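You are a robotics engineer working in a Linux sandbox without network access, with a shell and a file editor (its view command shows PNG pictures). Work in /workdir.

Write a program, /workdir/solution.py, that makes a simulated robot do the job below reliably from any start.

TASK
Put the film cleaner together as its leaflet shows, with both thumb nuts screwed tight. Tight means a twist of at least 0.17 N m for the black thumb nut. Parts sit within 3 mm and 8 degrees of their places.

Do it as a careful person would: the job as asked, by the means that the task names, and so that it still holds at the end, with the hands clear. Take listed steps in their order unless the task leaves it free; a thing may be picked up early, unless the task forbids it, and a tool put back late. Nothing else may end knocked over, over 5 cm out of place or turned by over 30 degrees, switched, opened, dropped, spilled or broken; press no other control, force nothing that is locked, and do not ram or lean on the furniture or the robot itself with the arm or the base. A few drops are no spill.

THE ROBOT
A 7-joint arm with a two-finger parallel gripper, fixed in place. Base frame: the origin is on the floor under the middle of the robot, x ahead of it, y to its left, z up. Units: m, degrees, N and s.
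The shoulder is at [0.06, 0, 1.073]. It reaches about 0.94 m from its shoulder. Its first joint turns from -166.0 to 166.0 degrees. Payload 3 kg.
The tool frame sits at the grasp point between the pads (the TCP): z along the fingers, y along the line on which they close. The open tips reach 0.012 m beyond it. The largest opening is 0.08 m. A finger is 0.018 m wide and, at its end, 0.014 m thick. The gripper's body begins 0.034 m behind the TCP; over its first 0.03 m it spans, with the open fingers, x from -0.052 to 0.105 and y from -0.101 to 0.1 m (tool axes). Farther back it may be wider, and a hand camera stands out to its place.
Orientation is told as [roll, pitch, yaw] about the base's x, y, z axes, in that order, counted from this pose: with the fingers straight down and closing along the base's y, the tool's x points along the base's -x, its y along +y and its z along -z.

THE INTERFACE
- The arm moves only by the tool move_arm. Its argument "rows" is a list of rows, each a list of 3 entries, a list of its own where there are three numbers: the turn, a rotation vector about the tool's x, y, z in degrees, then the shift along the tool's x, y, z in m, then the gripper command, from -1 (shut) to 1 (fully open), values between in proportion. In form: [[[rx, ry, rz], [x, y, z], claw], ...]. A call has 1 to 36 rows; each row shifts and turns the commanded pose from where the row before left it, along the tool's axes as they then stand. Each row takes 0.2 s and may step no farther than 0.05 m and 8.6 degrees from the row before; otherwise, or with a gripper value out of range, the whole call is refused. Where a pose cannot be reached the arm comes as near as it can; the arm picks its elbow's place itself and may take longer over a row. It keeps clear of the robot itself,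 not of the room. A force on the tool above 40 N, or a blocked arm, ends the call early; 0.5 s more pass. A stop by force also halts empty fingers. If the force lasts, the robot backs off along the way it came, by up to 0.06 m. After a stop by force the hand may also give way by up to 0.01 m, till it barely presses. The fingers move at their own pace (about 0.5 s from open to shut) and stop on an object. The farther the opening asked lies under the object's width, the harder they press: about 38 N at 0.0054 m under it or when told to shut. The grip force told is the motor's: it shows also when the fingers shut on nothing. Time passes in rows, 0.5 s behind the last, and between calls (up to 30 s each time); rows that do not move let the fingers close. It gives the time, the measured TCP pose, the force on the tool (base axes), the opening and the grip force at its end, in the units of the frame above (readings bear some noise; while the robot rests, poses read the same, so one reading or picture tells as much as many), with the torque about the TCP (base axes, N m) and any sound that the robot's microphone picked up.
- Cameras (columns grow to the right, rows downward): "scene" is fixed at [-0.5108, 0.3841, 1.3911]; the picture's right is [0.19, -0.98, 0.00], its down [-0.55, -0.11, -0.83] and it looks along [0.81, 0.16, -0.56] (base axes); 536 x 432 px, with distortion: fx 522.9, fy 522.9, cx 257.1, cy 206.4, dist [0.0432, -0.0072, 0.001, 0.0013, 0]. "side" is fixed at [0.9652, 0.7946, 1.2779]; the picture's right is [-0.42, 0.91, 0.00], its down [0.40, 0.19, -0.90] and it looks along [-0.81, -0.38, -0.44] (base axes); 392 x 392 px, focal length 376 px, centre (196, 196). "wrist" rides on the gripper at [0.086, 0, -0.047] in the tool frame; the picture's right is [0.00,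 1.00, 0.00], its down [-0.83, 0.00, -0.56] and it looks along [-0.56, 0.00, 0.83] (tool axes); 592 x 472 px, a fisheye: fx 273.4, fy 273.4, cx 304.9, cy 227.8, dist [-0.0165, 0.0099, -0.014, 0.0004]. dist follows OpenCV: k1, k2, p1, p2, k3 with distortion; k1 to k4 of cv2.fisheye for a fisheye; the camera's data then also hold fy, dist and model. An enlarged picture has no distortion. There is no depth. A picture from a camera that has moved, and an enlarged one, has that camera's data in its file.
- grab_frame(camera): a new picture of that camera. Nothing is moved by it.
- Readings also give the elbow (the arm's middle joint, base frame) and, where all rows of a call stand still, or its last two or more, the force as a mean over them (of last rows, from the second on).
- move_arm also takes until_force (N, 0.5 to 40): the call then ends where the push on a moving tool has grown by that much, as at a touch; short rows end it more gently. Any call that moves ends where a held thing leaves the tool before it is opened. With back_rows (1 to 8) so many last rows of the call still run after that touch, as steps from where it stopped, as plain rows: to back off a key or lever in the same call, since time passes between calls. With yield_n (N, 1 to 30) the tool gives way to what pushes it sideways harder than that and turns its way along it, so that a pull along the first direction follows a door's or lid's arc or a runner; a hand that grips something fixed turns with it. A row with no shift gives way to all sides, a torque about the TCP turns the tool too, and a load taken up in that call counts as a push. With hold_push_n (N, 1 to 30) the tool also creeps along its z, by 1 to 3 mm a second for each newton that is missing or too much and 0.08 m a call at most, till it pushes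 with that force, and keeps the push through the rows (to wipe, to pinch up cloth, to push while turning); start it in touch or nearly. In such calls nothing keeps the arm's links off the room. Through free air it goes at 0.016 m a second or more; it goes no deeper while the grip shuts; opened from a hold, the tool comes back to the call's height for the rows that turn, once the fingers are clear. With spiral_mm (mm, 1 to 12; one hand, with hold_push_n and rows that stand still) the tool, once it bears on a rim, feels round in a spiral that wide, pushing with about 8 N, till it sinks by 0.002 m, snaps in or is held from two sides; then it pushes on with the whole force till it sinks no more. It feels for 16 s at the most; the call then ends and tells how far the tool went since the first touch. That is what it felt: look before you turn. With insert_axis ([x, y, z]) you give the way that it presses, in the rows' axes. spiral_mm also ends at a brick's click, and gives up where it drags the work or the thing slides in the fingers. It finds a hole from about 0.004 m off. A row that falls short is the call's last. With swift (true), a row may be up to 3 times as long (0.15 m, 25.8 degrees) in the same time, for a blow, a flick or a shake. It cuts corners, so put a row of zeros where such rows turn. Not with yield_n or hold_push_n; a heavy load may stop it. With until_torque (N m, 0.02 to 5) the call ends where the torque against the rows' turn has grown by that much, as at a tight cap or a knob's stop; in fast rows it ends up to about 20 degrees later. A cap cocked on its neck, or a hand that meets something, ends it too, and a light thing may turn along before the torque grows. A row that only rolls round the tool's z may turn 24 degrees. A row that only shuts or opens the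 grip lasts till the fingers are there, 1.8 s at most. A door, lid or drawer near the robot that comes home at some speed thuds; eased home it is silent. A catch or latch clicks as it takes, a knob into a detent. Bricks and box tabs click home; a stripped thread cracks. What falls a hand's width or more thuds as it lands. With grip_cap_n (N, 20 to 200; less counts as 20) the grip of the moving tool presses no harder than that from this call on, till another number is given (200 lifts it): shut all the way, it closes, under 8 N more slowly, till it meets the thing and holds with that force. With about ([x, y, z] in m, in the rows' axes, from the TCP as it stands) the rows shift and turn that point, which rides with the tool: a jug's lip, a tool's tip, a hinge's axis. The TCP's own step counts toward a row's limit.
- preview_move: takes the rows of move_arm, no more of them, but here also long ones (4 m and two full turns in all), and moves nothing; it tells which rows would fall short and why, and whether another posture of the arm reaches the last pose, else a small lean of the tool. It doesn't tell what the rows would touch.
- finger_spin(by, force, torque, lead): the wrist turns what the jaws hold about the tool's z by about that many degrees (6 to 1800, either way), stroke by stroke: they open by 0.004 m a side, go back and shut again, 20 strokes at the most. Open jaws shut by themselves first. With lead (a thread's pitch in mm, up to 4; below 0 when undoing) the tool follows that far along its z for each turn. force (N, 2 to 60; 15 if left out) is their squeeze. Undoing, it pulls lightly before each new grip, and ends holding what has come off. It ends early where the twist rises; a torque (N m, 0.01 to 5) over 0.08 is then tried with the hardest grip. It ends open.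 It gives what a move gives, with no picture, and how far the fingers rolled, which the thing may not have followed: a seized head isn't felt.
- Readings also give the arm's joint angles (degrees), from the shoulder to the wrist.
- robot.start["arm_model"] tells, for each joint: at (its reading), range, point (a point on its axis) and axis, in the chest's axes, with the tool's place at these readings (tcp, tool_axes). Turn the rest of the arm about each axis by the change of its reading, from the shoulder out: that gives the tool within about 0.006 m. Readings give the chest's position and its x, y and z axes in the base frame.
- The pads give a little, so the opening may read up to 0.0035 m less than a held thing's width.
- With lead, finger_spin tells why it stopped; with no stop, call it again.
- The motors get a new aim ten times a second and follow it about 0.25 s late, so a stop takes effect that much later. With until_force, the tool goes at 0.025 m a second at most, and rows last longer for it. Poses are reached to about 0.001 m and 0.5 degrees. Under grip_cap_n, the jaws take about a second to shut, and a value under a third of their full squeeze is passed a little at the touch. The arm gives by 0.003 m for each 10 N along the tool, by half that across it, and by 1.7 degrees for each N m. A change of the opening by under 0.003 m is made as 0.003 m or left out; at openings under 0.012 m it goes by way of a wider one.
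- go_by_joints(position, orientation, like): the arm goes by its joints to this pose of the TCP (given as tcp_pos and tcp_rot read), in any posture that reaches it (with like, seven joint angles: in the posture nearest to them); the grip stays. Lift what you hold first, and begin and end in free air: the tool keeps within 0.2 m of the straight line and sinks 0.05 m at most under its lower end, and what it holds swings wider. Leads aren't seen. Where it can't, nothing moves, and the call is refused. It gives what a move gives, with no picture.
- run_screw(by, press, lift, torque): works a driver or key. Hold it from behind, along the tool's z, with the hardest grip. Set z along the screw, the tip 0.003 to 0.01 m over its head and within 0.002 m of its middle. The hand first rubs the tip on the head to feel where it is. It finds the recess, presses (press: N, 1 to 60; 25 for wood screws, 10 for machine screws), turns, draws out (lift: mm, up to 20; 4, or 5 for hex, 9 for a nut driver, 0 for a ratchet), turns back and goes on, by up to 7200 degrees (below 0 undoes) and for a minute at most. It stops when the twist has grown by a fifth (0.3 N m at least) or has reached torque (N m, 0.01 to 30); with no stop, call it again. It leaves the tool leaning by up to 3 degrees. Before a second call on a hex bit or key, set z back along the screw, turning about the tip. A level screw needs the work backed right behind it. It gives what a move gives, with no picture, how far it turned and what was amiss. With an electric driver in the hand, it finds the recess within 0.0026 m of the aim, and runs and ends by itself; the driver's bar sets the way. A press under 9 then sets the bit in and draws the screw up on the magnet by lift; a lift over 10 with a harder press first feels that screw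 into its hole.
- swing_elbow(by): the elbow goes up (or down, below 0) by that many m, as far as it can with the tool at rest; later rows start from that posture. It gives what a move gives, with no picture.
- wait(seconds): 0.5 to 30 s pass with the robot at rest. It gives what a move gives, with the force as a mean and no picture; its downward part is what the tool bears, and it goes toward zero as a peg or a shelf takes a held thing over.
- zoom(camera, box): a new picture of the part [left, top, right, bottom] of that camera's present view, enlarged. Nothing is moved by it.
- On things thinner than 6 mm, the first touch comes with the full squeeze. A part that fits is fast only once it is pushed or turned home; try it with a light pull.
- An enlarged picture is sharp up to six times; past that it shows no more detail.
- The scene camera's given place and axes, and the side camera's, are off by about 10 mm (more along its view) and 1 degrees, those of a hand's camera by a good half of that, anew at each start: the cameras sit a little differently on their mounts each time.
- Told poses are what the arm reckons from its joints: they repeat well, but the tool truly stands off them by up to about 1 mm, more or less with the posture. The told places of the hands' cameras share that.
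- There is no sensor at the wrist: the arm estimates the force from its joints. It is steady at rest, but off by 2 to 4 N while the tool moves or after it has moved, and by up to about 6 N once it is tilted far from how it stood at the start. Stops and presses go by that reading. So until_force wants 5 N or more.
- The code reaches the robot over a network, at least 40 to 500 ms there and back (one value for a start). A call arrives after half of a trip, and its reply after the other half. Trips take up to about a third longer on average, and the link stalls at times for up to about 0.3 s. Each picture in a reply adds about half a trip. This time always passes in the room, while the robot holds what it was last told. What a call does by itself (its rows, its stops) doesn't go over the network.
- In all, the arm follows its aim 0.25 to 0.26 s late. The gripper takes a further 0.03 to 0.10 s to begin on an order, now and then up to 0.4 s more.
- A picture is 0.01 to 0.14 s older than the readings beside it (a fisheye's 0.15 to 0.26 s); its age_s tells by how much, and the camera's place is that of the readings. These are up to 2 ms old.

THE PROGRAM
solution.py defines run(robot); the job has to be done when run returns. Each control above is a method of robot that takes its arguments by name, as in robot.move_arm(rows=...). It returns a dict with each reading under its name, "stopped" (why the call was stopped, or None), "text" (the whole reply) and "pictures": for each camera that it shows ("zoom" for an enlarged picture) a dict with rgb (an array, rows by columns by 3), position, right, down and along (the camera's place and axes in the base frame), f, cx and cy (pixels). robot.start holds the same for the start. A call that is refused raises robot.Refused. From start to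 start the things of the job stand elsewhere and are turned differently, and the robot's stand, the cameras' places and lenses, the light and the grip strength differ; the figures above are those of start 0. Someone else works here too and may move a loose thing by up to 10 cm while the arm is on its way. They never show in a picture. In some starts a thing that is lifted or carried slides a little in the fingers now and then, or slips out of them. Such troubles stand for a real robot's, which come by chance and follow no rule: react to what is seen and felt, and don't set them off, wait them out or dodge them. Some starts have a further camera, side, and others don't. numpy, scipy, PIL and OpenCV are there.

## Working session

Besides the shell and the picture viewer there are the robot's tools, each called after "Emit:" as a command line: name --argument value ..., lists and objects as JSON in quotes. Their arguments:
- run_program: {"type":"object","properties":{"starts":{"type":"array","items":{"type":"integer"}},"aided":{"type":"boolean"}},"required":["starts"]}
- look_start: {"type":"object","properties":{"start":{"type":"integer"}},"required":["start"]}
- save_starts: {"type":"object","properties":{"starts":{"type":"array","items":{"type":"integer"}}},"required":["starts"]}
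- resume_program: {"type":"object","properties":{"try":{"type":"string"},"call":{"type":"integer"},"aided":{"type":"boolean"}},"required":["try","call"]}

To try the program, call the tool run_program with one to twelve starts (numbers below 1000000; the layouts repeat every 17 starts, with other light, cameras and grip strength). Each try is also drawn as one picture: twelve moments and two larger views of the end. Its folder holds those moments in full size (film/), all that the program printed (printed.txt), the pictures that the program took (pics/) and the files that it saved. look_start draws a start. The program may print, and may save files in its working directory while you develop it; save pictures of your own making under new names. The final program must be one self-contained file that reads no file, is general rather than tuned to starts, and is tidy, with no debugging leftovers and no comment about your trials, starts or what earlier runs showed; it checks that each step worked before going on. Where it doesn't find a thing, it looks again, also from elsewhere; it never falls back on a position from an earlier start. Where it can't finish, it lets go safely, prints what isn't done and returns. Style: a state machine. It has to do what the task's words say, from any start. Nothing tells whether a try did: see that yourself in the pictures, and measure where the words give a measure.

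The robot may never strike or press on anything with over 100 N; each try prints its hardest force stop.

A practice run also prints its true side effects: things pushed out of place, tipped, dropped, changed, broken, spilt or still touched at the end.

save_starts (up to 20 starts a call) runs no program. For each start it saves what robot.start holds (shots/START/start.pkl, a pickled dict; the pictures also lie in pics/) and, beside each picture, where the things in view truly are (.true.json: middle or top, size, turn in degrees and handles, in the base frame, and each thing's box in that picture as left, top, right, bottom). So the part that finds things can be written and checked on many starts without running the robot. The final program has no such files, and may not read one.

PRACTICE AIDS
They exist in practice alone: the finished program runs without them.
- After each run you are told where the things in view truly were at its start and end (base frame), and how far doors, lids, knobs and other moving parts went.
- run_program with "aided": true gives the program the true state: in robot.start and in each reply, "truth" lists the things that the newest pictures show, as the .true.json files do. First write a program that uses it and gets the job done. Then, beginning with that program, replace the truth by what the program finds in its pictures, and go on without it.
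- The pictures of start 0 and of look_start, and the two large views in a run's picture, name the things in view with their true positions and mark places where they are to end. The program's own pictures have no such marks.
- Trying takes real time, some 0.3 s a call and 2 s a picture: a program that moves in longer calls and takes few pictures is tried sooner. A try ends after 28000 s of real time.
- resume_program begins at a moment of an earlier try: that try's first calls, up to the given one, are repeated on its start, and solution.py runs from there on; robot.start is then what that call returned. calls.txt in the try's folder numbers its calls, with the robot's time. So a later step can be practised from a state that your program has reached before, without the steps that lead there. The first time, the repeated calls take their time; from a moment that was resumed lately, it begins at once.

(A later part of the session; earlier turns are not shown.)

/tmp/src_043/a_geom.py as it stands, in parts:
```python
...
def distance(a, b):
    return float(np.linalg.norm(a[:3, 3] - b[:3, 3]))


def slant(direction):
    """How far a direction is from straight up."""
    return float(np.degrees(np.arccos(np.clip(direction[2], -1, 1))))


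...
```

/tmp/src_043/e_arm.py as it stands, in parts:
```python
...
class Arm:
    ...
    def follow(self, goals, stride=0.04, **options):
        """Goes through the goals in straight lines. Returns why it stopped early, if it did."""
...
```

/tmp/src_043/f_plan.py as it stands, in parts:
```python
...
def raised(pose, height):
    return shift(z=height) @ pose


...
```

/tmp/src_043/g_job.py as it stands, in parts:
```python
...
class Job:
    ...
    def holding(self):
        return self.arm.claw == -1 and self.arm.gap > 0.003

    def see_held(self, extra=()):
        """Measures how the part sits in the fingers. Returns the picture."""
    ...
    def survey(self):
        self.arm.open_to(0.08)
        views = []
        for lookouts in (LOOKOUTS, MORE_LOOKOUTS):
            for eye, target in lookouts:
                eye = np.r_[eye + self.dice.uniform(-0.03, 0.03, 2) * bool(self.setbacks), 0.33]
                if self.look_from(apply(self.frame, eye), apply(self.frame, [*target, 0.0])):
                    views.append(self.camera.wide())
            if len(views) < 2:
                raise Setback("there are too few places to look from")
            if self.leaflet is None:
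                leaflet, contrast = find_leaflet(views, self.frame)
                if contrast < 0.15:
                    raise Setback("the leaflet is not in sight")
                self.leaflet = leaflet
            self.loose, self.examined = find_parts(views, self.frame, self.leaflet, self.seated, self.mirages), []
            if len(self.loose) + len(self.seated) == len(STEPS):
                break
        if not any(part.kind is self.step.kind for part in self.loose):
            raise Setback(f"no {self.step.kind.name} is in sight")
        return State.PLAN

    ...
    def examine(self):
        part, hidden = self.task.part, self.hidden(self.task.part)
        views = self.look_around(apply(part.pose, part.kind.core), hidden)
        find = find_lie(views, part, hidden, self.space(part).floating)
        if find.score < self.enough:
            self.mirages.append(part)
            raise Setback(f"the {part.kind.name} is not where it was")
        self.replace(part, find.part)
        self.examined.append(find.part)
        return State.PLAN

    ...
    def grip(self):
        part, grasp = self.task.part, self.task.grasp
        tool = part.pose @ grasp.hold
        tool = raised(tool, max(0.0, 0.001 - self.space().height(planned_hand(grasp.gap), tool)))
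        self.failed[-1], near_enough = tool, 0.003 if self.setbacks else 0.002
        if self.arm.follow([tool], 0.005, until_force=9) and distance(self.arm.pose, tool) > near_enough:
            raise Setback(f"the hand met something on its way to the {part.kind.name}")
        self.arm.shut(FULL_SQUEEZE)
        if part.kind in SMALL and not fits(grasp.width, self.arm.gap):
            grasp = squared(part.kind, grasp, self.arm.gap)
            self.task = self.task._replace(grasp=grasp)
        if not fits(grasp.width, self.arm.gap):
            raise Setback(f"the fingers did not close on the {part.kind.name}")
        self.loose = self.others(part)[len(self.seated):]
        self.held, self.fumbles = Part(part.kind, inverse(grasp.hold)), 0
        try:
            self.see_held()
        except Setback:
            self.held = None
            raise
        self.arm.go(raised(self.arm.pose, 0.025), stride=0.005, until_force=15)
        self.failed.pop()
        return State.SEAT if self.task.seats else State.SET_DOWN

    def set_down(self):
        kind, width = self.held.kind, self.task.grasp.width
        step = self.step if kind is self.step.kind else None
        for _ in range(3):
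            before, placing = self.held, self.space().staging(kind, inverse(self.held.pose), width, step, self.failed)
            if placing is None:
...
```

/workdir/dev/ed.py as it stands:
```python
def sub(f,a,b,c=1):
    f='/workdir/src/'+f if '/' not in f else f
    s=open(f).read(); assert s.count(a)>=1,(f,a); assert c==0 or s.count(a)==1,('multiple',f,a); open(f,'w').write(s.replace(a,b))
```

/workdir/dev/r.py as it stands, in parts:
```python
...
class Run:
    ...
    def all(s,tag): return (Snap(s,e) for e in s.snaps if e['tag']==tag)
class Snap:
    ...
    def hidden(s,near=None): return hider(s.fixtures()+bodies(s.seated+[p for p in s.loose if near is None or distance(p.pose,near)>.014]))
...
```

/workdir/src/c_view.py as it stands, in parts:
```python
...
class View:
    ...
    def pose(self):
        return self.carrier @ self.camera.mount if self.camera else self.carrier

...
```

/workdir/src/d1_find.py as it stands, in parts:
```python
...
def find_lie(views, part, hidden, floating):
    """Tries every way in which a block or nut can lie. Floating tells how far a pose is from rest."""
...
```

```bash
cd /workdir && cat src/e_arm.py; cat dev/hook.py dev/wrapper.py dev/lint.py; cat dev/t_survey.py
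```

```text
# ---------------------------------------------------------------- the arm

ARM_LENGTH, WRIST_BACK, WRIST_ASIDE = 0.719, 0.207, 0.088


class Setback(Exception):
    """A step did not work; the state machine decides what to do about it."""


class OutOfReach(Setback):
    """The arm fell short of a pose without touching anything."""


class Arm:
    """Moves in base-frame poses. Every move starts from the measured pose, so that errors do not add up."""

    def __init__(self, robot):
        self.robot = robot
        self.reading = robot.start
        self.claw = 1.0
        model = robot.start["arm_model"]
        chest = shift(*robot.start["chest position"])
        chest[:3, :3] = np.transpose(robot.start["chest axes"])
        self.joint_points = apply(chest, model["point"])
        self.joint_axes = unit(np.array(model["axis"]) @ chest[:3, :3].T)
        self.rest_angles = np.array(model["at"])
        self.limits = np.array(model["range"])
        self.rest_pose = self.pose
        self.shoulder = self.joint_points[0]

    @property
    def pose(self):
        pose = shift(*self.reading["tcp_pos"])
        pose[:3, :3] = Rotation.from_euler("xyz", self.reading["tcp_rot"], degrees=True).as_matrix()
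        return pose @ FINGERS_DOWN

    @property
    def gap(self):
        return self.reading["finger_gap"]

    @property
    def force(self):
        return np.array(self.reading["wrist_force"])

    def forward(self, angles):
        """The tool's pose at these joint angles, its Jacobian, and where the joints are."""
        chain, points, axes = np.eye(4), [], []
        for point, axis, angle in zip(self.joint_points, self.joint_axes, angles - self.rest_angles):
            points.append(apply(chain, point))
            axes.append(chain[:3, :3] @ axis)
            link = turn(axis, angle)
            link[:3, 3] = point - link[:3, :3] @ point
            chain = chain @ link
        tool = chain @ self.rest_pose
        return tool, np.c_[np.cross(axes, tool[:3, 3] - points), axes].T, points

    def split(self, pose):
        """A pose's lean (a rotation vector) and its yaw, unwrapped as the last joint has it."""
        axis = np.cross(-Z, pose[:3, 2])
        lean = unit(axis) * np.arccos(np.clip(-pose[2, 2], -1, 1))
        yaw = heading(-(twist([0, 0, 0, *-lean]) @ pose)[:3, 0])
        middle = self.easy_yaw(pose[:3, 3])
        return lean, middle + wrapped(yaw - middle)

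    def easy_yaw(self, point):
        """The yaw at which the last joint is in the middle of its range."""
        return self.bearing(point) - self.limits[6].mean()

    def off_centre(self, pose):
        return self.easy_yaw(pose[:3, 3]) - self.split(pose)[1]

    def beyond(self, pose):
        """A quick test for poses that are too far off for the outstretched arm."""
        x, y, z = apply(inverse(pose), self.shoulder)
        return np.hypot(z + WRIST_BACK, np.hypot(x, y) - WRIST_ASIDE) > ARM_LENGTH

    def bearing(self, point):
        return heading(point - self.shoulder)

    def around(self, bearing, radius, height):
        """The easiest downward pose at a bearing, a distance and a height from the shoulder."""
        point = self.shoulder + [*radius * turn(Z, bearing)[:2, 0], height]
        return downward(point, self.easy_yaw(point))

    def comfortable(self, point):
        """The pose at a point's height and bearing that is at an easy distance."""
        return self.around(self.bearing(point), 0.55, point[2] - self.shoulder[2])

    def posture(self, pose):
        """The joint angles of the plain, elbow-up posture at a pose, or None if there is none."""
        bearing = self.bearing(pose[:3, 3])
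        angles = np.array([bearing, 30.0, 0.0, 115.0, 0.0, 35.0, bearing - self.split(pose)[1]])
        ease = np.array([1.0, 1.0, 0.3, 1.0, 0.3, 1.0, 1.0])
        for _ in range(20):
            tool, jacobian, _ = self.forward(angles)
            error = np.r_[pose[:3, 3] - tool[:3, 3], tool[:3, :3] @ np.radians(rotation_between(tool, pose))]
            if np.abs(error).max() < 1e-3:
                return angles
            step = ease * jacobian.T.dot(np.linalg.solve(jacobian * ease @ jacobian.T + 2e-5 * np.eye(6), error))
            angles = angles + np.degrees(step) / max(1.0, np.abs(step).max() / 0.5)
        return None

    def forearm(self, pose):
        """Where the wrist and the elbow are at a pose, or None if it is not well within reach."""
        angles = self.posture(pose)
        if angles is None or np.any(angles - self.limits[:, 0] < [5, 5, 5, 25, 15, 8, 14]) \
                or np.any(self.limits[:, 1] - angles < [5, 5, 5, 3, 15, 8, 14]):
            return None
        joints = self.forward(angles)[2]
        return joints[5], joints[3]

    def cramped(self, pose):
        """Whether a pose is so near the robot that the wrist is straight or bent back, where it swings wildly."""
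        angles = self.posture(pose)
        return angles is None or angles[5] < 12

    def twisted(self):
        """Whether the joints have drifted far from the plain posture."""
        angles = self.posture(self.pose)
        return angles is None or np.abs(angles - self.reading["joint angles"]).max() > 55

    def lift_elbow(self):
        joints = self.forearm(self.pose)
        if joints is not None and joints[1][2] > self.reading["elbow"][2] + 0.012:
            self.reading = self.robot.swing_elbow(by=0.4)

    def hoist(self, level):
        """Raises the tool with the wrist's joints at rest, which works even where these are at their limits."""
        angles = np.array(self.reading["joint angles"], float)
        poses = [self.forward(angles)[0]]
        for _ in range(min(36, int((level - self.pose[2, 3]) / 0.012))):
            angles[:4] += np.degrees(np.linalg.pinv(self.forward(angles)[1][:3, :4], 0.05) @ (0.012 * Z))
            poses.append(self.forward(angles)[0])
        if len(poses) > 1:
            self.send(self.rows(poses))

    def take_posture(self, pose):
        """Goes by the joints to the plain posture at a downward pose. This needs free air all round."""
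        self.reading = self.robot.go_by_joints(position=pose[:3, 3].tolist(), like=self.posture(pose).tolist(),
                                               orientation=[0.0, 0.0, heading(-pose[:3, 0])])

    def between(self, start, end, stride=0.04):
        """Poses from start to end, no more than one row apart."""
        (lean0, yaw0), (lean1, yaw1) = self.split(start), self.split(end)
        angle = np.hypot(np.degrees(np.linalg.norm(lean1 - lean0)), yaw1 - yaw0)
        if angle_between(start, end) < 3.0:
            yaw1, angle = yaw0 + wrapped(yaw1 - yaw0), 0.0
        count = int(max(distance(start, end) / stride, angle / 7.0)) + 1
        return [twist([*(start[:3, 3] * (1 - s) + end[:3, 3] * s), *(lean0 * (1 - s) + lean1 * s)])
                @ downward(np.zeros(3), yaw0 * (1 - s) + yaw1 * s)
                for s in np.arange(1, count + 1) / count]

    def send(self, rows, **options):
        self.reading = self.robot.move_arm(rows=rows, **options)
        return self.reading["stopped"]

    def still(self, count=1):
        return [[[0.0, 0.0, 0.0], [0.0, 0.0, 0.0], self.claw]] * count

    def rows(self, poses):
        return [[rotation_between(a, b).tolist(), (inverse(a) @ b)[:3, 3].tolist(), self.claw]
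                for a, b in itertools.pairwise(poses)]

    def barred(self, goal):
        """Whether the robot's own body is in the way of a straight move."""
        rows = self.rows([self.pose] + self.between(self.pose, goal))[:36]
        return "robot's body" in self.robot.preview_move(rows=rows)["text"]

    def follow(self, goals, stride=0.04, **options):
        """Goes through the goals in straight lines. Returns why it stopped early, if it did."""
        poses = [self.pose]
        for goal in goals:
            if distance(poses[-1], goal) > 0.0003 or angle_between(poses[-1], goal) > 0.3:
                poses += self.between(poses[-1], goal, stride) + [goal]
        rows = self.rows(poses)
        for first in range(0, len(rows), 36):
            stopped = self.send(rows[first:first + 36], **options)
            aim = poses[min(first + 36, len(rows))]
            if stopped or distance(aim, self.pose) > 0.008 or angle_between(aim, self.pose) > 4:
                return stopped or "it fell short"
        return None

    def go(self, *goals, stride=0.04, **options):
        stopped = self.follow(goals, stride, **options)
        if stopped:
            raise (Setback if self.reading["stopped"] else OutOfReach)(f"the arm stopped: {stopped}")

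    def open_to(self, gap):
        self.claw = float(np.clip(gap / 0.04 - 1, -1, 1))
        self.send(self.still())

    def shut(self, force):
        self.claw = -1.0
        self.send(self.still(), grip_cap_n=force)
        self.send(self.still())

    def roll(self, degrees, count=1, **options):
        """Turns the downward tool about its own axis, row by row. Returns the twist against that turn."""
        self.send([[[0.0, 0.0, degrees], [0.0, 0.0, 0.0], self.claw]] * count, **options)
        return self.reading["torque"][2]

    def spin(self, degrees, torque):
        """Screws down what is between the jaws. Returns why it stopped early, if it did."""
        self.reading = self.robot.finger_spin(by=degrees, force=20, torque=torque, lead=1000 * THREAD_PITCH)
        self.claw = self.gap / 0.04 - 1
        return self.reading["stopped"]
# development wrapper: logs states, fits and truth; exec'd by solution.py
import glob,pickle,time,os,json
for _f in sorted(glob.glob('/workdir/src/*.py')): exec(compile(open(_f).read(),_f,'exec'))
np.set_printoptions(precision=1,suppress=True,linewidth=200,floatmode='fixed')
NAME={'white adhesive roll':WHITE_ROLL,'blue tacky roll':BLUE_ROLL,'red pressure block':BLOCK,'yellow bridge':BRIDGE,'black thumb nut':NUT}
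LOG=open('log.txt','w'); JL=open('joints.txt','w'); JOB=None; SNAP=[]
def log(*a): print(f'[{Spy.n:3d} {Spy.t:5.0f}]',*a,file=LOG,flush=True)
class Spy:
    n=0; t=0; truth=None
    def __init__(s,r): s._r=r; s.start=r.start; s.Refused=r.Refused
    def __getattr__(s,name):
        def call(**k):
            r=getattr(s._r,name)(**k); Spy.n+=1; Spy.t=r.get('t',Spy.t)
            if 'joint angles' in r and name not in('zoom','grab_frame'): print(Spy.n,name,np.array(r['joint angles']),'elbow',np.array(r['elbow'])*1000,'tcp',np.array(r['tcp_pos'])*1000,np.array(r['tcp_rot']),file=JL,flush=True)
            if r.get('truth'): Spy.truth=r['truth']
            for p in (r.get('pictures') or {}).values(): p['n']=Spy.n
            if r.get('stopped') or r.get('sound') or name in('finger_spin','go_by_joints'): log('   >',name,{a:b for a,b in k.items() if a!='rows'},r.get('stopped'),r.get('sound'),r.get('fingers rolled',''),'F',r.get('wrist_force'),'gap',r.get('finger_gap'),'tcp',B(np.array(r['tcp_pos'])) if 'tcp_pos' in r else '')
            return r
        return call
def B(p): return apply(inverse(JOB.frame),p)*1000 if JOB.frame is not None else p
def P(T):
    T=inverse(JOB.frame)@T; return f'{T[:3,3]*1000} yaw {heading(T[:3,0]):.1f} xz {90-slant(T[:3,0]):.1f} tilt {slant(T[:3,2]):.1f}'
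def T(T_):
    T_=inverse(JOB.frame)@T_; return f'{T_[:3,3]*1000} z{T_[:3,2]*100} cam {heading(T_[:3,0]):.0f}'
def H(h): return f'{h[:3,3]*1000} rot {np.degrees(Rotation.from_matrix(h[:3,:3]).as_rotvec())}'
def tr(part):
    c=[t for t in Spy.truth or [] if NAME.get(t['name']) is part.kind]
    if not c: return ''
    t=min(c,key=lambda t:np.linalg.norm(np.array(t['centre'])-part.pose[:3,3]))
    return f"ERR {JOB.frame[:3,:3].T@(part.pose[:3,3]-t['centre'])*1000} dyaw {wrapped(heading(part.pose[:3,0])-t['yaw'],30 if part.kind is NUT else 180):.1f} ttilt {t['tilt']}"
_vi=View.__init__
def _v(s,picture,*a,**k): _vi(s,picture,*a,**k); s.n=picture.get('n',0)
View.__init__=_v
def snap(tag,views,parts,**k):
    SNAP.append(dict(tag=tag,n=Spy.n,views=[(v.n,v.gap) for v in views],parts=[(KINDS.index(p.kind),p.pose) for p in parts],frame=JOB.frame,leaflet=JOB.leaflet,
        mount=JOB.camera.mount,told=JOB.camera.told_mount,tint=JOB.camera.bench_tint,seated=len(JOB.seated),loose=[(KINDS.index(p.kind),p.pose) for p in JOB.loose],truth=Spy.truth,**k))
    pickle.dump(SNAP,open('snap.pkl','wb'))
def wrap(owner,name,after):
    f=owner[name] if isinstance(owner,dict) else getattr(owner,name)
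    def g(*a,**k):
        t0=time.process_time(); r=f(*a,**k); after(r,time.process_time()-t0,*a,**k); return r
    owner.__setitem__(name,g) if isinstance(owner,dict) else setattr(owner,name,g)
G=globals()
wrap(G,'spot_frame',lambda r,dt,*a:log(f'  spot {r[0]:.2f}',r[1][:2,3]*1000,round(heading(r[1][:3,0])),f'{dt:.1f}s'))
wrap(G,'find_leaflet',lambda r,dt,*a:log(f'  leaflet {r[1]:.2f}',P(r[0]),f'{dt:.1f}s'))
def _fp(r,dt,views,*a):
    log(f'  found {len(r)} in {len(views)} views {dt:.1f}s:',' | '.join(f'{p.kind.colour} {B(p.pose[:3,3]).round().astype(int)}' for p in r)); snap('survey',views,r)
wrap(G,'find_parts',_fp)
def _fl(r,dt,views,part,*a): log(f'  lie {r.score:.2f} rank {rank_of(r.part)}',P(r.part.pose),tr(r.part),f'{dt:.1f}s'); snap('lie',views,[r.part],guess=part.pose)
wrap(G,'find_lie',_fl)
wrap(Camera,'calibrate',lambda r,dt,s,*a:log(f'  calib {r[1]:.2f}',r[0][:3,3]*1000,f'{heading(r[0][:3,0]):.2f} mount',H(inverse(s.told_mount)@s.mount),'shoulder',apply(inverse(r[0]),s.arm.shoulder)*1000,f'{dt:.1f}s'))
def _al(r,dt,views,shape,guess,*a,**k):
    if shape is FRAME: log(f'  frame {r[1]:.2f}',H(inverse(guess)@r[0]))
wrap(G,'align',_al)
def _fh(r,dt,view,held,tool,hidden):
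    b=held.pose; h=inverse(tool)@r.part.pose; snap('held',[view],[r.part],guess=tool@b,tool=tool)
    log(f'  held {r.score:.2f} moved',(h-b)[:3,3]*1000,'rot',b[:3,:3]@rotation_between(b,h),'gap',JOB.arm.gap,JOB.arm.reading['grip_force'],tr(r.part))
wrap(G,'find_held',_fh)
def _fn(r,dt,views,part,hidden):
    snap('near',views,[r.part],guess=part.pose)
    log(f'  near {r.score:.2f} moved',JOB.frame[:3,:3].T@(r.part.pose-part.pose)[:3,3]*1000,f'{angle_between(r.part.pose,part.pose):.1f}',tr(r.part))
wrap(G,'find_near',_fn)
def _os(r,dt,s,views,step,before): log(f'  seat {step.kind.colour} {r[0].score:.2f} off',r[1]*1000,f'askew {r[2]:.1f}',tr(r[0].part)); snap('seat',views,[r[0].part])
wrap(Job,'off_seat',_os)
wrap(Job,'lower',lambda r,dt,s,goal,f:log(f'  lowered, {r*1000:.1f} above; err',s.frame[:3,:3].T@(s.arm.pose-goal)[:3,3]*1000,rotation_between(goal,s.arm.pose),'F',s.frame[:3,:3].T@s.arm.force,T(goal)))
wrap(Job,'tighten',lambda r,dt,s:log(f'  borne {s.borne:.2f}',np.array(ROLLED[-34:])*100))
ROLLED=[]
wrap(Arm,'roll',lambda r,dt,s,d,*a,**k:ROLLED.clear() if d<0 else ROLLED.append(r))
def state(name):
    f=getattr(Job,name)
    def g(s):
        log(name.upper(),len(s.seated)); t0=time.process_time()
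        try: r=f(s)
        except Exception as e: log('  !!',repr(e)); raise
        if name=='plan' and r is State.APPROACH:
            t=s.task; log(f'  task {t.part.kind.colour} seats={t.seats} cost {t.cost:.1f} play {(t.grasp.gap-t.grasp.width)*1000:.0f} w {t.grasp.width*1000:.0f} hold',t.grasp.hold[:3,3]*1000,'tool',T(t.part.pose@t.grasp.hold),'' if t.shove is None else f'SHOVE {s.frame[:3,:3].T@t.shove*1000}',f'{time.process_time()-t0:.1f}s')
        return r
    setattr(Job,name,g)
for _s in State:
    if _s is not State.END: state(_s.name.lower())
def run(robot):
    global JOB
    JOB=Job(Spy(robot)); JOB.run(); log('END cpu',round(time.process_time()))

_fc=Job.final_check
def _final(s):
    f=G['filled']; vals=[]
    G['filled']=lambda *a:(vals.append(f(*a)),vals[-1])[1]
    try: return _fc(s)
    finally: G['filled']=f; log('  final',np.array(vals)*10)
Job.final_check=_final
exec(open('/workdir/dev/hook.py').read())
import ast,glob,re,collections
src=''.join(open(f).read() for f in sorted(glob.glob('/workdir/src/*.py')))
for f in sorted(glob.glob('/workdir/src/*.py')):
    for n,l in enumerate(open(f),1):
        if len(l.rstrip('\n'))>120: print(f[13:],n,len(l)-1,l.strip()[:200])
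t=ast.parse(src)
words=collections.Counter(re.findall(r'[A-Za-z_]\w*',src))
names=set()
for n in ast.walk(t):
    if isinstance(n,(ast.FunctionDef,ast.ClassDef)): names.add(n.name)
    if isinstance(n,ast.Name) and isinstance(n.ctx,ast.Store): names.add(n.id)
    if isinstance(n,ast.Attribute) and isinstance(n.ctx,ast.Store): names.add(n.attr)
    if isinstance(n,ast.alias): names.add(n.asname or n.name)
print('once:',[n for n in names if words[n]==1])
for fn in ast.walk(t):
    if isinstance(fn,ast.FunctionDef):
        st={n.id for n in ast.walk(fn) if isinstance(n,ast.Name) and isinstance(n.ctx,ast.Store)}|{a.arg for a in fn.args.args}
        ld={n.id for n in ast.walk(fn) if isinstance(n,ast.Name) and isinstance(n.ctx,ast.Load)}
        if st-ld-{'_','self'}: print(fn.name,st-ld-{'_','self'})
la={n.attr for n in ast.walk(t) if isinstance(n,ast.Attribute) and isinstance(n.ctx,ast.Load)}
print('attrs',{n.attr for n in ast.walk(t) if isinstance(n,ast.Attribute) and isinstance(n.ctx,ast.Store)}-la)
print('blank', [m.group(2) for m in re.finditer(r'[^\n](\n{1,2}|\n{4,})(# -----.*)',src)])
# re-runs the stored surveys; compares with truth where there is one
exec(open('/workdir/dev/r.py').read())
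_b=best_of
bad=0;n=0;errs={}
for name in sys.argv[1:]:
  for d in sorted(glob.glob(f'/workdir/runs/{name}')):
    R=Run(d)
    for s in R.all('survey'):
        if os.environ.get('N') and str(s.n) not in os.environ['N'].split(','): continue
        ps=find_parts(s.views,s.frame,s.leaflet,s.seated,[]); n+=1
        msg=[]
        T=[t for t in s.truth if t['name'] in NAME]
        if len(ps)+len(s.seated)!=9: msg.append(f'count {len(ps)}+{len(s.seated)} (was {len(s.parts)}) views {len(s.views)}')
        for p in ps:
            old=min([distance(p.pose,q.pose) for q in s.parts if q.kind is p.kind],default=9)
            e=min([np.linalg.norm(p.pose[:3,3]-t['centre']) for t in T if NAME[t['name']] is p.kind],default=9)
            if e<.02: errs.setdefault(p.kind.colour,[]).append(e*1000)
            if old>.006 or .007<e<.02: msg.append(f'{p.kind.colour} {apply(inverse(s.frame),p.pose[:3,3])*1000} old {old*1000:.0f} err {e*1000:.0f}')
        if msg: print(os.path.basename(d),s.n,msg,flush=True)
print(n,{k:np.percentile(v,[50,90,100]) for k,v in errs.items()})
```

```bash
cd /workdir && cp -r src /tmp/src_pre044 && cat > /tmp/e.py <<'EOF'
exec(open('dev/ed.py').read())
sub('src/g_job.py','''        try:
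            self.see_held()
        except Setback:
            self.held = None
            raise
        self.arm.go(raised(self.arm.pose, 0.025), stride=0.005, until_force=15)
''','''        try:
            self.arm.go(raised(self.arm.pose, 0.025), stride=0.005, until_force=15)
            self.see_held()
        except Setback:
            if self.holding():
                self.arm.follow([raised(tool, 0.001)], 0.005, until_force=6)
            self.held = None
            raise
''')
sub('src/g_job.py','''        if find.score < self.enough:
            self.mirages.append(part)
''','''        if find.score < 0.58 - 0.01 * self.setbacks:
            self.mirages.append(part)
''')
sub('src/g_job.py','''            if len(self.loose) + len(self.seated) == len(STEPS):
                break
''','''            if len(self.loose) + len(self.seated) == len(STEPS) and self.setbacks < 3:
                break
''')
EOF
python3 /tmp/e.py && python3 dev/lint.py && cat src/c_view.py && ls runs | tail -30
```

```text
once: ['find_frame', 'give_up', 'plan', 'spin_down', 'approach', 'free_arm', 'examine', 'grip', 'check_seat', 'survey', 'final_check', 'start_thread', 'recover', 'set_down']
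outline {'_eye'}
attrs set()
blank []


# ---------------------------------------------------------------- pictures

def ramp(values, start, end):
    return np.clip((values - start) / (end - start), 0, 1)


def band(values, a, b, c, d):
    return np.minimum(ramp(values, a, b), ramp(values, d, c))


def blots(light, half=27):
    """How much darker each pixel is than what lies round it on all sides. Shadows seldom are."""
    closings = []
    for end in np.round(ring(half, 0.0, 16)[:8, :2]).astype(int):
        line = cv2.line(np.zeros((2 * half + 1,) * 2, np.uint8), (half - end).tolist(), (half + end).tolist(), 1)
        closings.append(cv2.morphologyEx(light, cv2.MORPH_CLOSE, line))
    return np.min(closings, axis=0) - light


def told_pose(picture):
    pose = shift(*picture["position"])
    pose[:3, :3] = Rotation.from_matrix(np.c_[picture["right"], picture["down"], picture["along"]]).as_matrix()
    return pose


class View:
    """One picture. For the hand's camera, the carrier is the tool's pose when it was taken."""

    def __init__(self, picture, camera=None, gap=0.0):
        self.f, self.centre = picture["f"], np.array([picture["cx"], picture["cy"]]) - 0.5
        self.lens, self.dist = picture.get("model"), picture.get("dist")
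        self.camera, self.gap = camera, gap
        self.carrier = told_pose(picture) @ inverse(camera.told_mount if camera else np.eye(4))
        self.rgb = cv2.GaussianBlur(picture["rgb"].astype(np.float32), (0, 0), 0.8)
        self.size = np.array(self.rgb.shape[1::-1])
        self.members, self.edge_maps = {}, {}

    @property
    def pose(self):
        return self.carrier @ self.camera.mount if self.camera else self.carrier

    @property
    def eye(self):
        return self.pose[:3, 3]

    def pixels(self, local):
        """Where points given in the camera's axes appear."""
        x, y, z = np.moveaxis(local, -1, 0)
        if self.lens == "fisheye":
            radius = np.hypot(x, y) + 1e-12
            angle = np.arctan2(radius, z)
            scale = angle * np.polyval([*self.dist[::-1], 1], angle ** 2) / radius
            scale = np.where(angle < 1.02, scale, 1e3)
            return np.stack([x * scale, y * scale], -1) * self.f + self.centre
        x, y = x / np.maximum(z, 1e-6), y / np.maximum(z, 1e-6)
        if self.lens is not None:
            k1, k2, p1, p2, k3 = self.dist
            r2 = np.minimum(x * x + y * y, 1.0)
            scale = np.polyval([k3, k2, k1, 1], r2)
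            x, y = (x * scale + 2 * p1 * x * y + p2 * (r2 + 2 * x * x),
                    y * scale + 2 * p2 * x * y + p1 * (r2 + 2 * y * y))
        return np.clip(np.stack([x, y], -1) * self.f + self.centre, -1e4, 1e4)

    def project(self, points):
        return self.pixels(apply(inverse(self.pose), points))

    def covers(self, pixels, margin=2):
        return np.all((pixels > margin) & (pixels < self.size - 1 - margin), axis=-1)

    def sample(self, image, pixels):
        """Values of an image at a table of pixels."""
        return cv2.remap(image, pixels.astype(np.float32), None, cv2.INTER_LINEAR,
                         borderMode=cv2.BORDER_REPLICATE)

    def lookup(self, image, pixels):
        """Values of an image at a list of pixels."""
        columns, rows = np.moveaxis(np.clip(np.round(pixels), 0, self.size - 1).astype(int), -1, 0)
        return image[rows, columns]

    def tones(self):
        """Each pixel's tint and lightness, as logarithms over those of the bare bench."""
        log = np.log(self.rgb + 8)
        light = log.mean(axis=2)
        tint = log - light[..., None]
        if self.camera is None or self.camera.bench is None:
            grey = (np.abs(tint).max(axis=2) < 0.2) & (self.rgb.min(axis=2) > 30)
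            return tint - np.median(tint[grey], axis=0), light - np.median(light[grey])
        tint -= self.camera.bench_tint
        pixels = self.project(self.camera.bench)
        pixels = pixels[self.covers(pixels) & (np.abs(self.lookup(tint, pixels)).max(axis=1) < 0.03)]
        if len(pixels) < 30:
            return tint, light - np.median(light)
        across, down = np.moveaxis(np.indices(self.size).T - self.centre, -1, 0) / self.f
        basis = np.stack([np.ones_like(down), across, down, across ** 2 + down ** 2], -1)
        terms, levels = self.lookup(basis, pixels), self.lookup(light, pixels)
        shading = np.array([np.median(levels), 0.0, 0.0, 0.0])
        for width in (0.3, 0.15, 0.1):
            weighted = terms.T / (1 + ((levels - terms @ shading) / width) ** 2) ** 2 / len(levels)
            shading = np.linalg.solve(weighted @ terms + np.diag([0, 0.005, 0.005, 0.005]), weighted @ levels)
        return tint, light - (basis @ shading).astype(np.float32)

    def member(self, colour):
        """How well each pixel fits a colour, from 0 to 1. Close-ups allow for shade and sheen."""
        if colour not in self.members:
            tint, light = self.tones
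            red, green, blue = np.moveaxis(tint, -1, 0)
            warmth = cv2.GaussianBlur(red - blue, (0, 0), 1.0)
            ease = float(self.lens is None)
            cream = (0.015, 0.045, 0.105, 0.165) if ease else (0.03, 0.055, 0.09, 0.115)
            self.members[colour] = {
                "blue": lambda: ramp(blue - red + 0.3 * ease, 0.5 - 0.1 * ease, 0.8),
                "red": lambda: ramp(red - green + 0.2 * ease, 0.35, 0.7) * ramp(green - blue, 0.7, 0.45),
                "yellow": lambda: ramp(green - blue + 0.2 * ease, 0.35, 0.75) * ramp(red - green, 0.55, 0.4),
                "white": lambda: band(warmth, *cream) * ramp(light + 0.3 * ease, -0.35, -0.05),
                "black": lambda: ramp(light - 0.3 * ease, -0.25, -0.7) * band(warmth, -0.18, -0.1, 0.1, 0.18)
                * (ease or ramp(blots(light), 0.1, 0.35)),
                "paper": lambda: ramp(warmth, 0.02, 0.05) * ramp(light, 0.0, 0.2),
                "slate": lambda: band(blue - red, 0.1, 0.25, 0.6, 0.85) * band(green - red, 0.03, 0.1, 0.4, 0.6),
            }[colour]().astype(np.float32)
        return self.members[colour]

    def edges(self, radius):
        """For each of eight directions, how clear and how near (in pixels) a sharp edge is."""
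        if radius not in self.edge_maps:
            level = cv2.GaussianBlur(self.rgb.mean(axis=2), (0, 0), 2) + 30
            down, right = np.gradient(self.rgb, axis=(0, 1))
            slopes = [np.linalg.norm(right * np.cos(angle) + down * np.sin(angle), axis=2) / level
                      for angle in np.float32(np.arange(8) * np.pi / 8)]
            disc = cv2.getStructuringElement(cv2.MORPH_ELLIPSE, (2 * radius + 1,) * 2)
            clear = [ramp(slopes[k] - 1.5 * slopes[k - 4], 0.015, 0.07) for k in range(8)]
            self.edge_maps[radius] = np.array([cv2.GaussianBlur(cv2.dilate(image, disc), (0, 0), radius)
                                               for image in clear])
        return self.edge_maps[radius]


class Sight:
    """Where a picture would be taken from."""

    def __init__(self, tool, mount, gap):
        self.carrier, self.eye, self.gap = tool, apply(tool, mount[:3, 3]), gap


def hider(things):
    """A test for which points the hand, or one of these things, hides in a view."""
    def hidden(view, points):
        blocked = np.zeros(len(points), bool)
        hand = [(hand_shape(round(view.gap, 3), 0.001, camera=False), view.carrier)]
        for shape, pose in hand + things:
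            back = inverse(pose)
            blocked |= shape.hides(apply(back, view.eye), apply(back, points))
        return blocked
    return hidden
039_start309
039_start314
039_start316
039_start318
039_start319
039_start321
039_start322
040_start400
040_start401
040_start402
040_start403
040_start404
040_start405
040_start406
040_start407
040_start408
040_start409
040_start410
042_start306
043_start411
043_start412
043_start413
043_start414
043_start415
043_start416
043_start423
043_start425
043_start429
043_start431
043_start433
```

```bash
cd /workdir && export OMP_NUM_THREADS=1 && (timeout 560 python3 dev/t_survey.py '043_start41[1-3]' > /tmp/ts1.txt 2>&1 & timeout 560 python3 dev/t_survey.py '043_start41[4-6]' > /tmp/ts2.txt 2>&1; wait); cat /tmp/ts1.txt /tmp/ts2.txt | cut -c1-260
```

```text
043_start411 122 ['black [121.0  59.4   8.5] old 8 err 4']
043_start411 158 ['black [118.6  54.8  13.9] old 11 err 8']
043_start411 187 ['black [119.1  54.3  14.0] old 6 err 8']
043_start411 324 ['black [122.1  55.8   8.8] old 7 err 2']
043_start411 359 ['black [122.2  56.0   8.3] old 174 err 1']
043_start412 30 ['black [369.8  89.6  14.0] old 7 err 8']
043_start412 66 ['black [322.6 -25.8  13.9] old 8 err 9']
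043_start413 30 ['black [301.3 286.3  13.9] old 344 err 7']
043_start413 62 ['black [301.8 286.0  13.9] old 346 err 7']
043_start413 96 ['black [301.6 286.8  13.9] old 220 err 7']
043_start413 130 ['black [301.5 286.3  13.9] old 214 err 7']
043_start413 165 ['black [301.7 286.1  14.0] old 211 err 7']
043_start413 182 ['black [301.5 288.8   8.8] old 218 err 2']
043_start413 217 ['black [299.6 293.9   8.0] old 261 err 6']
043_start413 255 ['black [301.5 289.2   7.9] old 352 err 2']
043_start413 295 ['black [301.4 285.6  13.9] old 346 err 8']
043_start413 352 ['black [301.8 289.6   7.9] old 352 err 2']
043_start413 422 ['black [299.4 294.7   8.0] old 357 err 7']
043_start413 436 ['black [302.6 288.9   7.9] old 313 err 1']
043_start413 450 ['black [301.7 288.7   8.7] old 350 err 2']
043_start413 468 ['black [301.9 289.0   8.7] old 351 err 2']
043_start413 482 ['black [301.8 288.7   8.9] old 351 err 2']
043_start413 502 ['black [299.4 292.8   8.0] old 9000 err 6']
043_start413 512 ['black [300.2 293.0   8.0] old 519 err 5']
043_start413 527 ['black [301.5 288.6   8.9] old 232 err 2']
043_start413 541 ['black [301.4 289.2   8.9] old 9000 err 3']
043_start413 551 ['black [301.8 289.4   7.9] old 282 err 2']
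043_start413 570 ['black [299.7 293.6   8.0] old 356 err 6']
043_start413 584 ['black [302.3 289.7   7.9] old 438 err 2']
043_start413 599 ['black [301.8 289.1   8.8] old 351 err 2']
56 {'blue': array([0.7, 2.0, 2.2]), 'white': array([0.6, 1.5, 1.6]), 'yellow': array([0.7, 1.7, 1.9]), 'red': array([1.6, 2.1, 3.1]), 'black': array([1.9, 7.3, 8.9])}
043_start416 234 ['black [368.7 214.1  13.9] old 8 err 8']
42 {'blue': array([0.8, 1.0, 1.2]), 'white': array([0.9, 1.6, 3.1]), 'yellow': array([0.7, 1.2, 1.9]), 'red': array([1.1, 1.7, 2.2]), 'black': array([1.2, 2.1, 8.4])}
```

```bash
cd /workdir && cat dev/t_nuts.py; cat dev/r.py; cat src/d0_fit.py; grep -n "NUT" src/b_models.py
```

```text
# nuts in stored surveys: true scores against mirage scores.  t_nuts.py OUT GLOB..
exec(open('/workdir/dev/r.py').read())
out=[]; G=globals(); pl=plausible; m0=match; last=[None]; cands=[]
def m2(*a,**k): last[0]=m0(*a,**k); return last[0]
def p2(part,*a):
    r=pl(part,*a)
    if part.kind is NUT: cands.append((part.pose[:3,3].copy(),last[0].score*r))
    return r
G['match'],G['plausible']=m2,p2
for d in sorted(sum((glob.glob('/workdir/runs/'+g) for g in sys.argv[2:]),[])):
    R=Run(d); seen=None
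    for e in R.snaps:
        if e['tag']!='survey': continue
        if e['seated'] not in (0,7,8) or e['seated']==0 and seen is not None: continue
        s=Snap(R,e); T={}
        for e2 in R.snaps:
            if e2['n']==e['n']:
                for t in e2['truth'] or []:
                    if t['name']=='black thumb nut' and t['centre'][2]<.86: T[tuple(t['centre'])]=1
        T=np.array(list(T)).reshape(-1,3); key=(e['seated'],T.round(2).tobytes())
        if key==seen and e['seated']!=8: continue
        seen=key; cands.clear(); found=[p for p in find_parts(s.views,s.frame,s.leaflet,s.seated,[]) if p.kind is NUT]
        out.append(dict(d=d[14:],n=e['n'],T=T,F=s.frame,cands=list(cands),found=[p.pose[:3,3] for p in found],want=2-max(0,e['seated']-7)))
pickle.dump(out,open(sys.argv[1],'wb'))
# offline access to a run: snaps with their views
exec(open('/workdir/dev/data.py').read())
import json,os
np.set_printoptions(precision=1,suppress=True,linewidth=200,floatmode='fixed')
NAME={'white adhesive roll':WHITE_ROLL,'blue tacky roll':BLUE_ROLL,'red pressure block':BLOCK,'yellow bridge':BRIDGE,'black thumb nut':NUT}
class Run:
    def __init__(s,name):
        s.dir=sorted(glob.glob(f'/workdir/runs/{name}*'))[0] if not name.startswith('/') else name
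        s.snaps=pickle.load(open(s.dir+'/snap.pkl','rb'))
        calls=[l.split() for l in open(s.dir+'/calls.txt')]
        ns=[int(c[0]) for c in calls if c[0].isdigit() and len(c)>3 and c[3] in('zoom','grab_frame')]
        fs=[f for f in sorted(glob.glob(s.dir+'/pics/*.png'),key=lambda f:int(os.path.basename(f).split('_')[0])) if not os.path.basename(f).startswith('000')]
        s.files=dict(zip(ns,fs)); s.J={}
        if os.path.exists(s.dir+'/joints.txt') and int(os.path.basename(s.dir)[:3])>38:
            import re
            for l in open(s.dir+'/joints.txt'): s.J[int(l.split()[0])]=np.array(re.findall(r'\[([^\]]*)\]',l)[2].split(),float)/1000
    def pic(s,n):
        f=s.files[n]; p=json.load(open(f[:-4]+'.json')); p['rgb']=cv2.imread(f)[...,::-1].copy(); return p
    def snap(s,n,tag=None):
        e=[e for e in s.snaps if e['n']==n and tag in(None,e['tag'])][0]; return Snap(s,e)
    def all(s,tag): return (Snap(s,e) for e in s.snaps if e['tag']==tag)
class Snap:
    def __init__(s,run,e):
        s.__dict__.update(e); s.run=run; s.told_mount=e['told']; s.bench_tint=e['tint']
        s.bench=apply(s.frame,grid((-0.18,0.40),(-0.20,0.20),0.005,[0.0]))
        s.views=[View(run.pic(n),s,g) for n,g in e['views']]
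        for v,(n,g) in zip(s.views,e['views']):
            if run.J: v.carrier[:3,3]=run.J[max(k for k in run.J if k<n)]
        s.parts=[Part(KINDS[k],p) for k,p in e['parts']]; s.loose=[Part(KINDS[k],p) for k,p in e['loose']]
        s.seated=[Part(st.kind,s.frame@st.pose) for st in STEPS[:e['seated']]]
    def fixtures(s): return [(sh,s.frame) for sh in (FRAME,FITTINGS,NEIGHBOURS)]+[(LEAFLET,s.leaflet)]
    def hidden(s,near=None): return hider(s.fixtures()+bodies(s.seated+[p for p in s.loose if near is None or distance(p.pose,near)>.014]))
def colourmap(v):
    im=np.zeros(v.rgb.shape,np.float32)
    for c,k in dict(blue=(255,80,0),red=(0,0,255),yellow=(0,220,255),white=(255,255,255),black=(0,200,0)).items(): im+=v.member(c)[...,None]*k
    return np.clip(im,0,255).astype(np.uint8)


# ---------------------------------------------------------------- matching shapes to edges

class Trace:
    """The edge points of a shape as they should appear in one view."""

    def __init__(self, view, shape, in_camera, hidden=None):
        self.view = view
        points, tangents, outward, steel = shape.outline(inverse(in_camera)[:3, 3])
        local = apply(in_camera, points)
        keep = view.covers(view.pixels(local), 4) & (local[:, 2] > 0.01)
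        if hidden is not None and keep.any():
            keep[keep] = ~hidden(view, apply(view.pose, local[keep]))
        self.points, local = points[keep], local[keep]
        self.pixels = view.pixels(local)
        along = view.pixels(apply(in_camera, self.points + 1e-3 * tangents[keep])) - self.pixels
        out = view.pixels(apply(in_camera, self.points + 1e-3 * outward[keep])) - self.pixels
        self.along = unit(along)
        self.normals = self.along[:, ::-1] * [1, -1]
        self.normals *= np.where(np.sum(out * self.normals, axis=1) < 0, -1, 1)[:, None]
        self.rim, self.steel = outward[keep].any(axis=1), steel[keep]
        self.scale = view.f / np.linalg.norm(local, axis=1)
        self.length = np.minimum(np.linalg.norm(along, axis=1) * 1e3 / self.scale, 1.0)

    def profile(self, image, offsets):
        """The image across each edge point, at these offsets in pixels."""
        across = self.pixels[:, None] + offsets[..., None] * self.normals[:, None]
        return sum(self.view.sample(image, across + k * self.along[:, None]) for k in (-1, 0, 1)) / 3

    def search(self, reach, colour=None):
        """The offset to the likeliest edge within reach, and how clear that edge is (0 to 1)."""
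        span = np.maximum(reach * self.scale, 2.0)
        steps = np.linspace(-1.4, 1.4, 29)
        offsets = span[:, None] * steps
        half = np.maximum(0.1 * span, 0.7)[:, None]
        step = self.profile(self.view.rgb, offsets + half) - self.profile(self.view.rgb, offsets - half)
        level = self.profile(self.view.rgb, offsets).mean(axis=(1, 2))[:, None] + 30
        strength = np.linalg.norm(step, axis=2) / level
        if colour is not None and self.view.lens is not None:
            member = self.view.member(colour)
            inside = self.profile(member, offsets - half - 1)
            drop = inside - self.profile(member, offsets + half + 1)
            fitting = np.where(self.rim[:, None], np.clip(2 * drop, 0.05, 1), 0.5 * inside)
            strength *= np.where(self.steel[:, None], 0.25, fitting)
        middle = strength[:, 1:-1]
        peak = (middle >= strength[:, :-2]) & (middle >= strength[:, 2:])
        best = np.argmax(np.sqrt(middle) * peak * np.exp(-steps[1:-1] ** 2), axis=1) + 1
        rows = np.arange(len(best))
        before, top, after = (strength[rows, best + k] for k in (-1, 0, 1))
        fine = np.clip(0.5 * (before - after) / np.minimum(before - 2 * top + after, -1e-9), -1, 1)
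        clear = np.clip((top - 0.02) / 0.08, 0, 1) * peak[rows, best - 1]
        return span * (steps[best] + 0.1 * fine), clear, span


def fit(sightings, spread, reaches, hidden=None, colour=None, start=0.0):
    """Finds the small changes that bring shapes onto the edges in their pictures.

    A sighting is (view, shape, place), where place(changes) is the shape's pose in the camera.
    The spread tells how large each change may be expected to be. Sheen and blur may swell or shrink
    a coloured rim a little. Also returns which share of that rim lies on an edge (of the whole
    outline, if no colour is given), and which share of the rest.
    """
    changes = np.zeros(len(spread)) + start
    soft = colour in ("white", "blue") or sightings[0][0].lens is not None
    spread = np.r_[spread, 1e-9 if colour is None else 0.0003 if soft else 0.0001]
    for reach in reaches:
        terms = []
        for view, shape, place in sightings:
            trace = Trace(view, shape, place(changes), hidden)
            if len(trace.points) < 5:
                continue
            offset, clear, span = trace.search(reach, colour)
            slopes = [np.sum((view.pixels(apply(place(changes + 1e-5 * e), trace.points))
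                              - trace.pixels) * trace.normals, axis=1) / 1e-5 / span
                      for e in np.eye(len(changes))]
            main = (trace.rim & ~trace.steel) | (colour is None)
            swelling = main * trace.scale / span
            terms.append(np.column_stack([offset / span, clear, trace.length, main, *slopes, swelling]))
        if not terms:
            return changes, 0.0, 0.0
        offset, clear, length, main, *slopes = np.vstack(terms).T
        slopes, step = np.array(slopes), np.zeros(len(spread))
        for width in (1.0, 0.6, 0.4, 0.3):
            weighted = slopes * clear * length / (1 + ((offset - step @ slopes) / width) ** 2) ** 2
            step = np.linalg.solve(weighted @ slopes.T + np.diag(spread ** -2.0),
                                   weighted @ offset - np.r_[changes, 0.0] / spread ** 2)
        changes = changes + step[:-1]
    matched = clear * (np.abs(offset - step @ slopes) < 0.75)
    return changes, *(matched @ share / (share.sum() + 1e-9) for share in (length * main, length * (1 - main)))


def scan(views, shape, pose, hidden, shifts):
    """For each shift of a shape, the share of its outline that then lies near edges."""
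    total, length = np.zeros(len(shifts)), 1e-9
    for view in views:
        trace = Trace(view, shape, inverse(view.pose) @ pose, hidden)
        if len(trace.points) < 5:
            continue
        some = slice(None, None, len(trace.points) // 120 + 1)
        pixels = trace.pixels[some, None]
        slopes = (view.project(apply(pose, trace.points[some])[:, None] + 1e-3 * np.eye(3)) - pixels) * 1e3
        spots = np.clip(pixels + 0.5 + shifts @ slopes, 0, view.size - 1).astype(int)
        directions = np.round(np.arctan2(*trace.normals[some, ::-1].T) * 8 / np.pi).astype(int) % 8
        edges = view.edges(max(1, round(0.0006 * view.f / np.linalg.norm(pose[:3, 3] - view.eye))))
        total += trace.length[some] @ edges[directions[:, None], spots[..., 1], spots[..., 0]] * some.step
        length += trace.length.sum()
    return total / length
173:BLOCK, BRIDGE, NUT = block_kind(), bridge_kind(), nut_kind()
174:ROLLS, SMALL = (BLUE_ROLL, WHITE_ROLL), (BLOCK, NUT)
184:         Part(NUT, shift(-STUD_X, 0.0, 0.1455)), Part(NUT, shift(STUD_X, 0.0, 0.1455))]
```

```bash
cd /workdir && export OMP_NUM_THREADS=1 && cat > dev/t_lie2.py <<'EOF'
# find_lie on nuts from a poor guess
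exec(open('/workdir/dev/r.py').read())
rng=np.random.default_rng(0)
for name in sys.argv[1:]:
  for d in sorted(glob.glob(f'/workdir/runs/{name}')):
    R=Run(d)
    for s in R.all('lie'):
        p=s.parts[0]
        if p.kind is not NUT: continue
        T=[t for t in s.truth or [] if t['name']=='black thumb nut' and np.linalg.norm(np.array(t['centre'])-p.pose[:3,3])<.004]
        if not T: continue
        a=rng.uniform(0,6.3); g=p.pose.copy(); g[:3,3]+=[.007*np.cos(a),.007*np.sin(a),0]; g[2,3]=max(g[2,3],s.frame[2,3]+.014)
        f=find_lie(s.views,Part(NUT,g),s.hidden(p.pose),lambda part:0.0)
        print(d[14:],s.n,f'{f.score:.2f} d {distance(f.part.pose,p.pose)*1000:.1f} tilt {slant(f.part.pose[:3,2]):.0f} vs {slant(p.pose[:3,2]):.0f} z {(p.pose[2,3]-s.frame[2,3])*1000:.1f}',flush=True)
EOF
(timeout 560 python3 dev/t_lie2.py '043_start41*' > /tmp/ts1.txt 2>&1 & timeout 560 python3 dev/t_lie2.py '043_start4[23]*' > /tmp/ts2.txt 2>&1; wait); cat /tmp/ts1.txt /tmp/ts2.txt | cut -c1-260
```

```text
043_start411 373 0.96 d 0.0 tilt 0 vs 0 z 7.9
043_start411 449 0.87 d 0.0 tilt 0 vs 0 z 7.5
043_start411 476 0.90 d 0.0 tilt 0 vs 0 z 8.0
043_start411 503 0.89 d 0.0 tilt 0 vs 0 z 7.7
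043_start411 529 0.87 d 0.2 tilt 0 vs 0 z 7.7
043_start411 556 0.87 d 0.1 tilt 0 vs 0 z 7.8
043_start411 589 0.96 d 0.0 tilt 0 vs 0 z 7.7
043_start412 379 0.99 d 0.0 tilt 0 vs 0 z 7.8
043_start412 451 0.98 d 0.0 tilt 0 vs 0 z 7.5
043_start413 357 0.94 d 0.0 tilt 0 vs 0 z 7.8
043_start413 626 0.90 d 0.2 tilt 1 vs 0 z 7.8
043_start413 660 0.93 d 0.0 tilt 0 vs 1 z 7.4
043_start414 431 0.98 d 0.0 tilt 0 vs 0 z 8.2
043_start414 527 0.97 d 0.0 tilt 0 vs 0 z 7.7
043_start415 286 0.99 d 0.0 tilt 0 vs 0 z 7.8
043_start415 358 0.97 d 0.0 tilt 0 vs 0 z 7.7
043_start415 385 0.93 d 0.0 tilt 90 vs 91 z 11.7
043_start415 412 0.68 d 0.1 tilt 180 vs 180 z 8.1
043_start415 448 0.94 d 0.0 tilt 89 vs 89 z 11.2
043_start415 481 0.88 d 0.3 tilt 47 vs 48 z 10.2
043_start415 516 0.98 d 0.0 tilt 0 vs 0 z 7.7
043_start416 379 0.99 d 0.0 tilt 0 vs 0 z 8.3
043_start416 449 0.96 d 0.0 tilt 1 vs 1 z 8.7
043_start416 482 0.74 d 0.0 tilt 1 vs 1 z 8.0
043_start423 280 0.95 d 0.2 tilt 0 vs 1 z 8.1
043_start423 356 0.82 d 0.0 tilt 1 vs 1 z 7.3
043_start425 342 0.98 d 0.0 tilt 1 vs 1 z 8.3
043_start425 416 0.95 d 0.0 tilt 0 vs 0 z 7.7
043_start429 373 0.99 d 0.0 tilt 0 vs 0 z 7.8
043_start429 444 0.96 d 0.0 tilt 0 vs 0 z 8.5
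043_start431 347 0.93 d 0.2 tilt 1 vs 1 z 8.1
043_start431 421 0.95 d 0.0 tilt 0 vs 0 z 7.8
043_start431 449 0.95 d 0.0 tilt 0 vs 0 z 8.1
043_start433 283 0.98 d 0.0 tilt 0 vs 0 z 8.8
043_start433 353 0.97 d 0.0 tilt 0 vs 0 z 8.5
043_start433 388 0.90 d 0.0 tilt 0 vs 1 z 7.7
```

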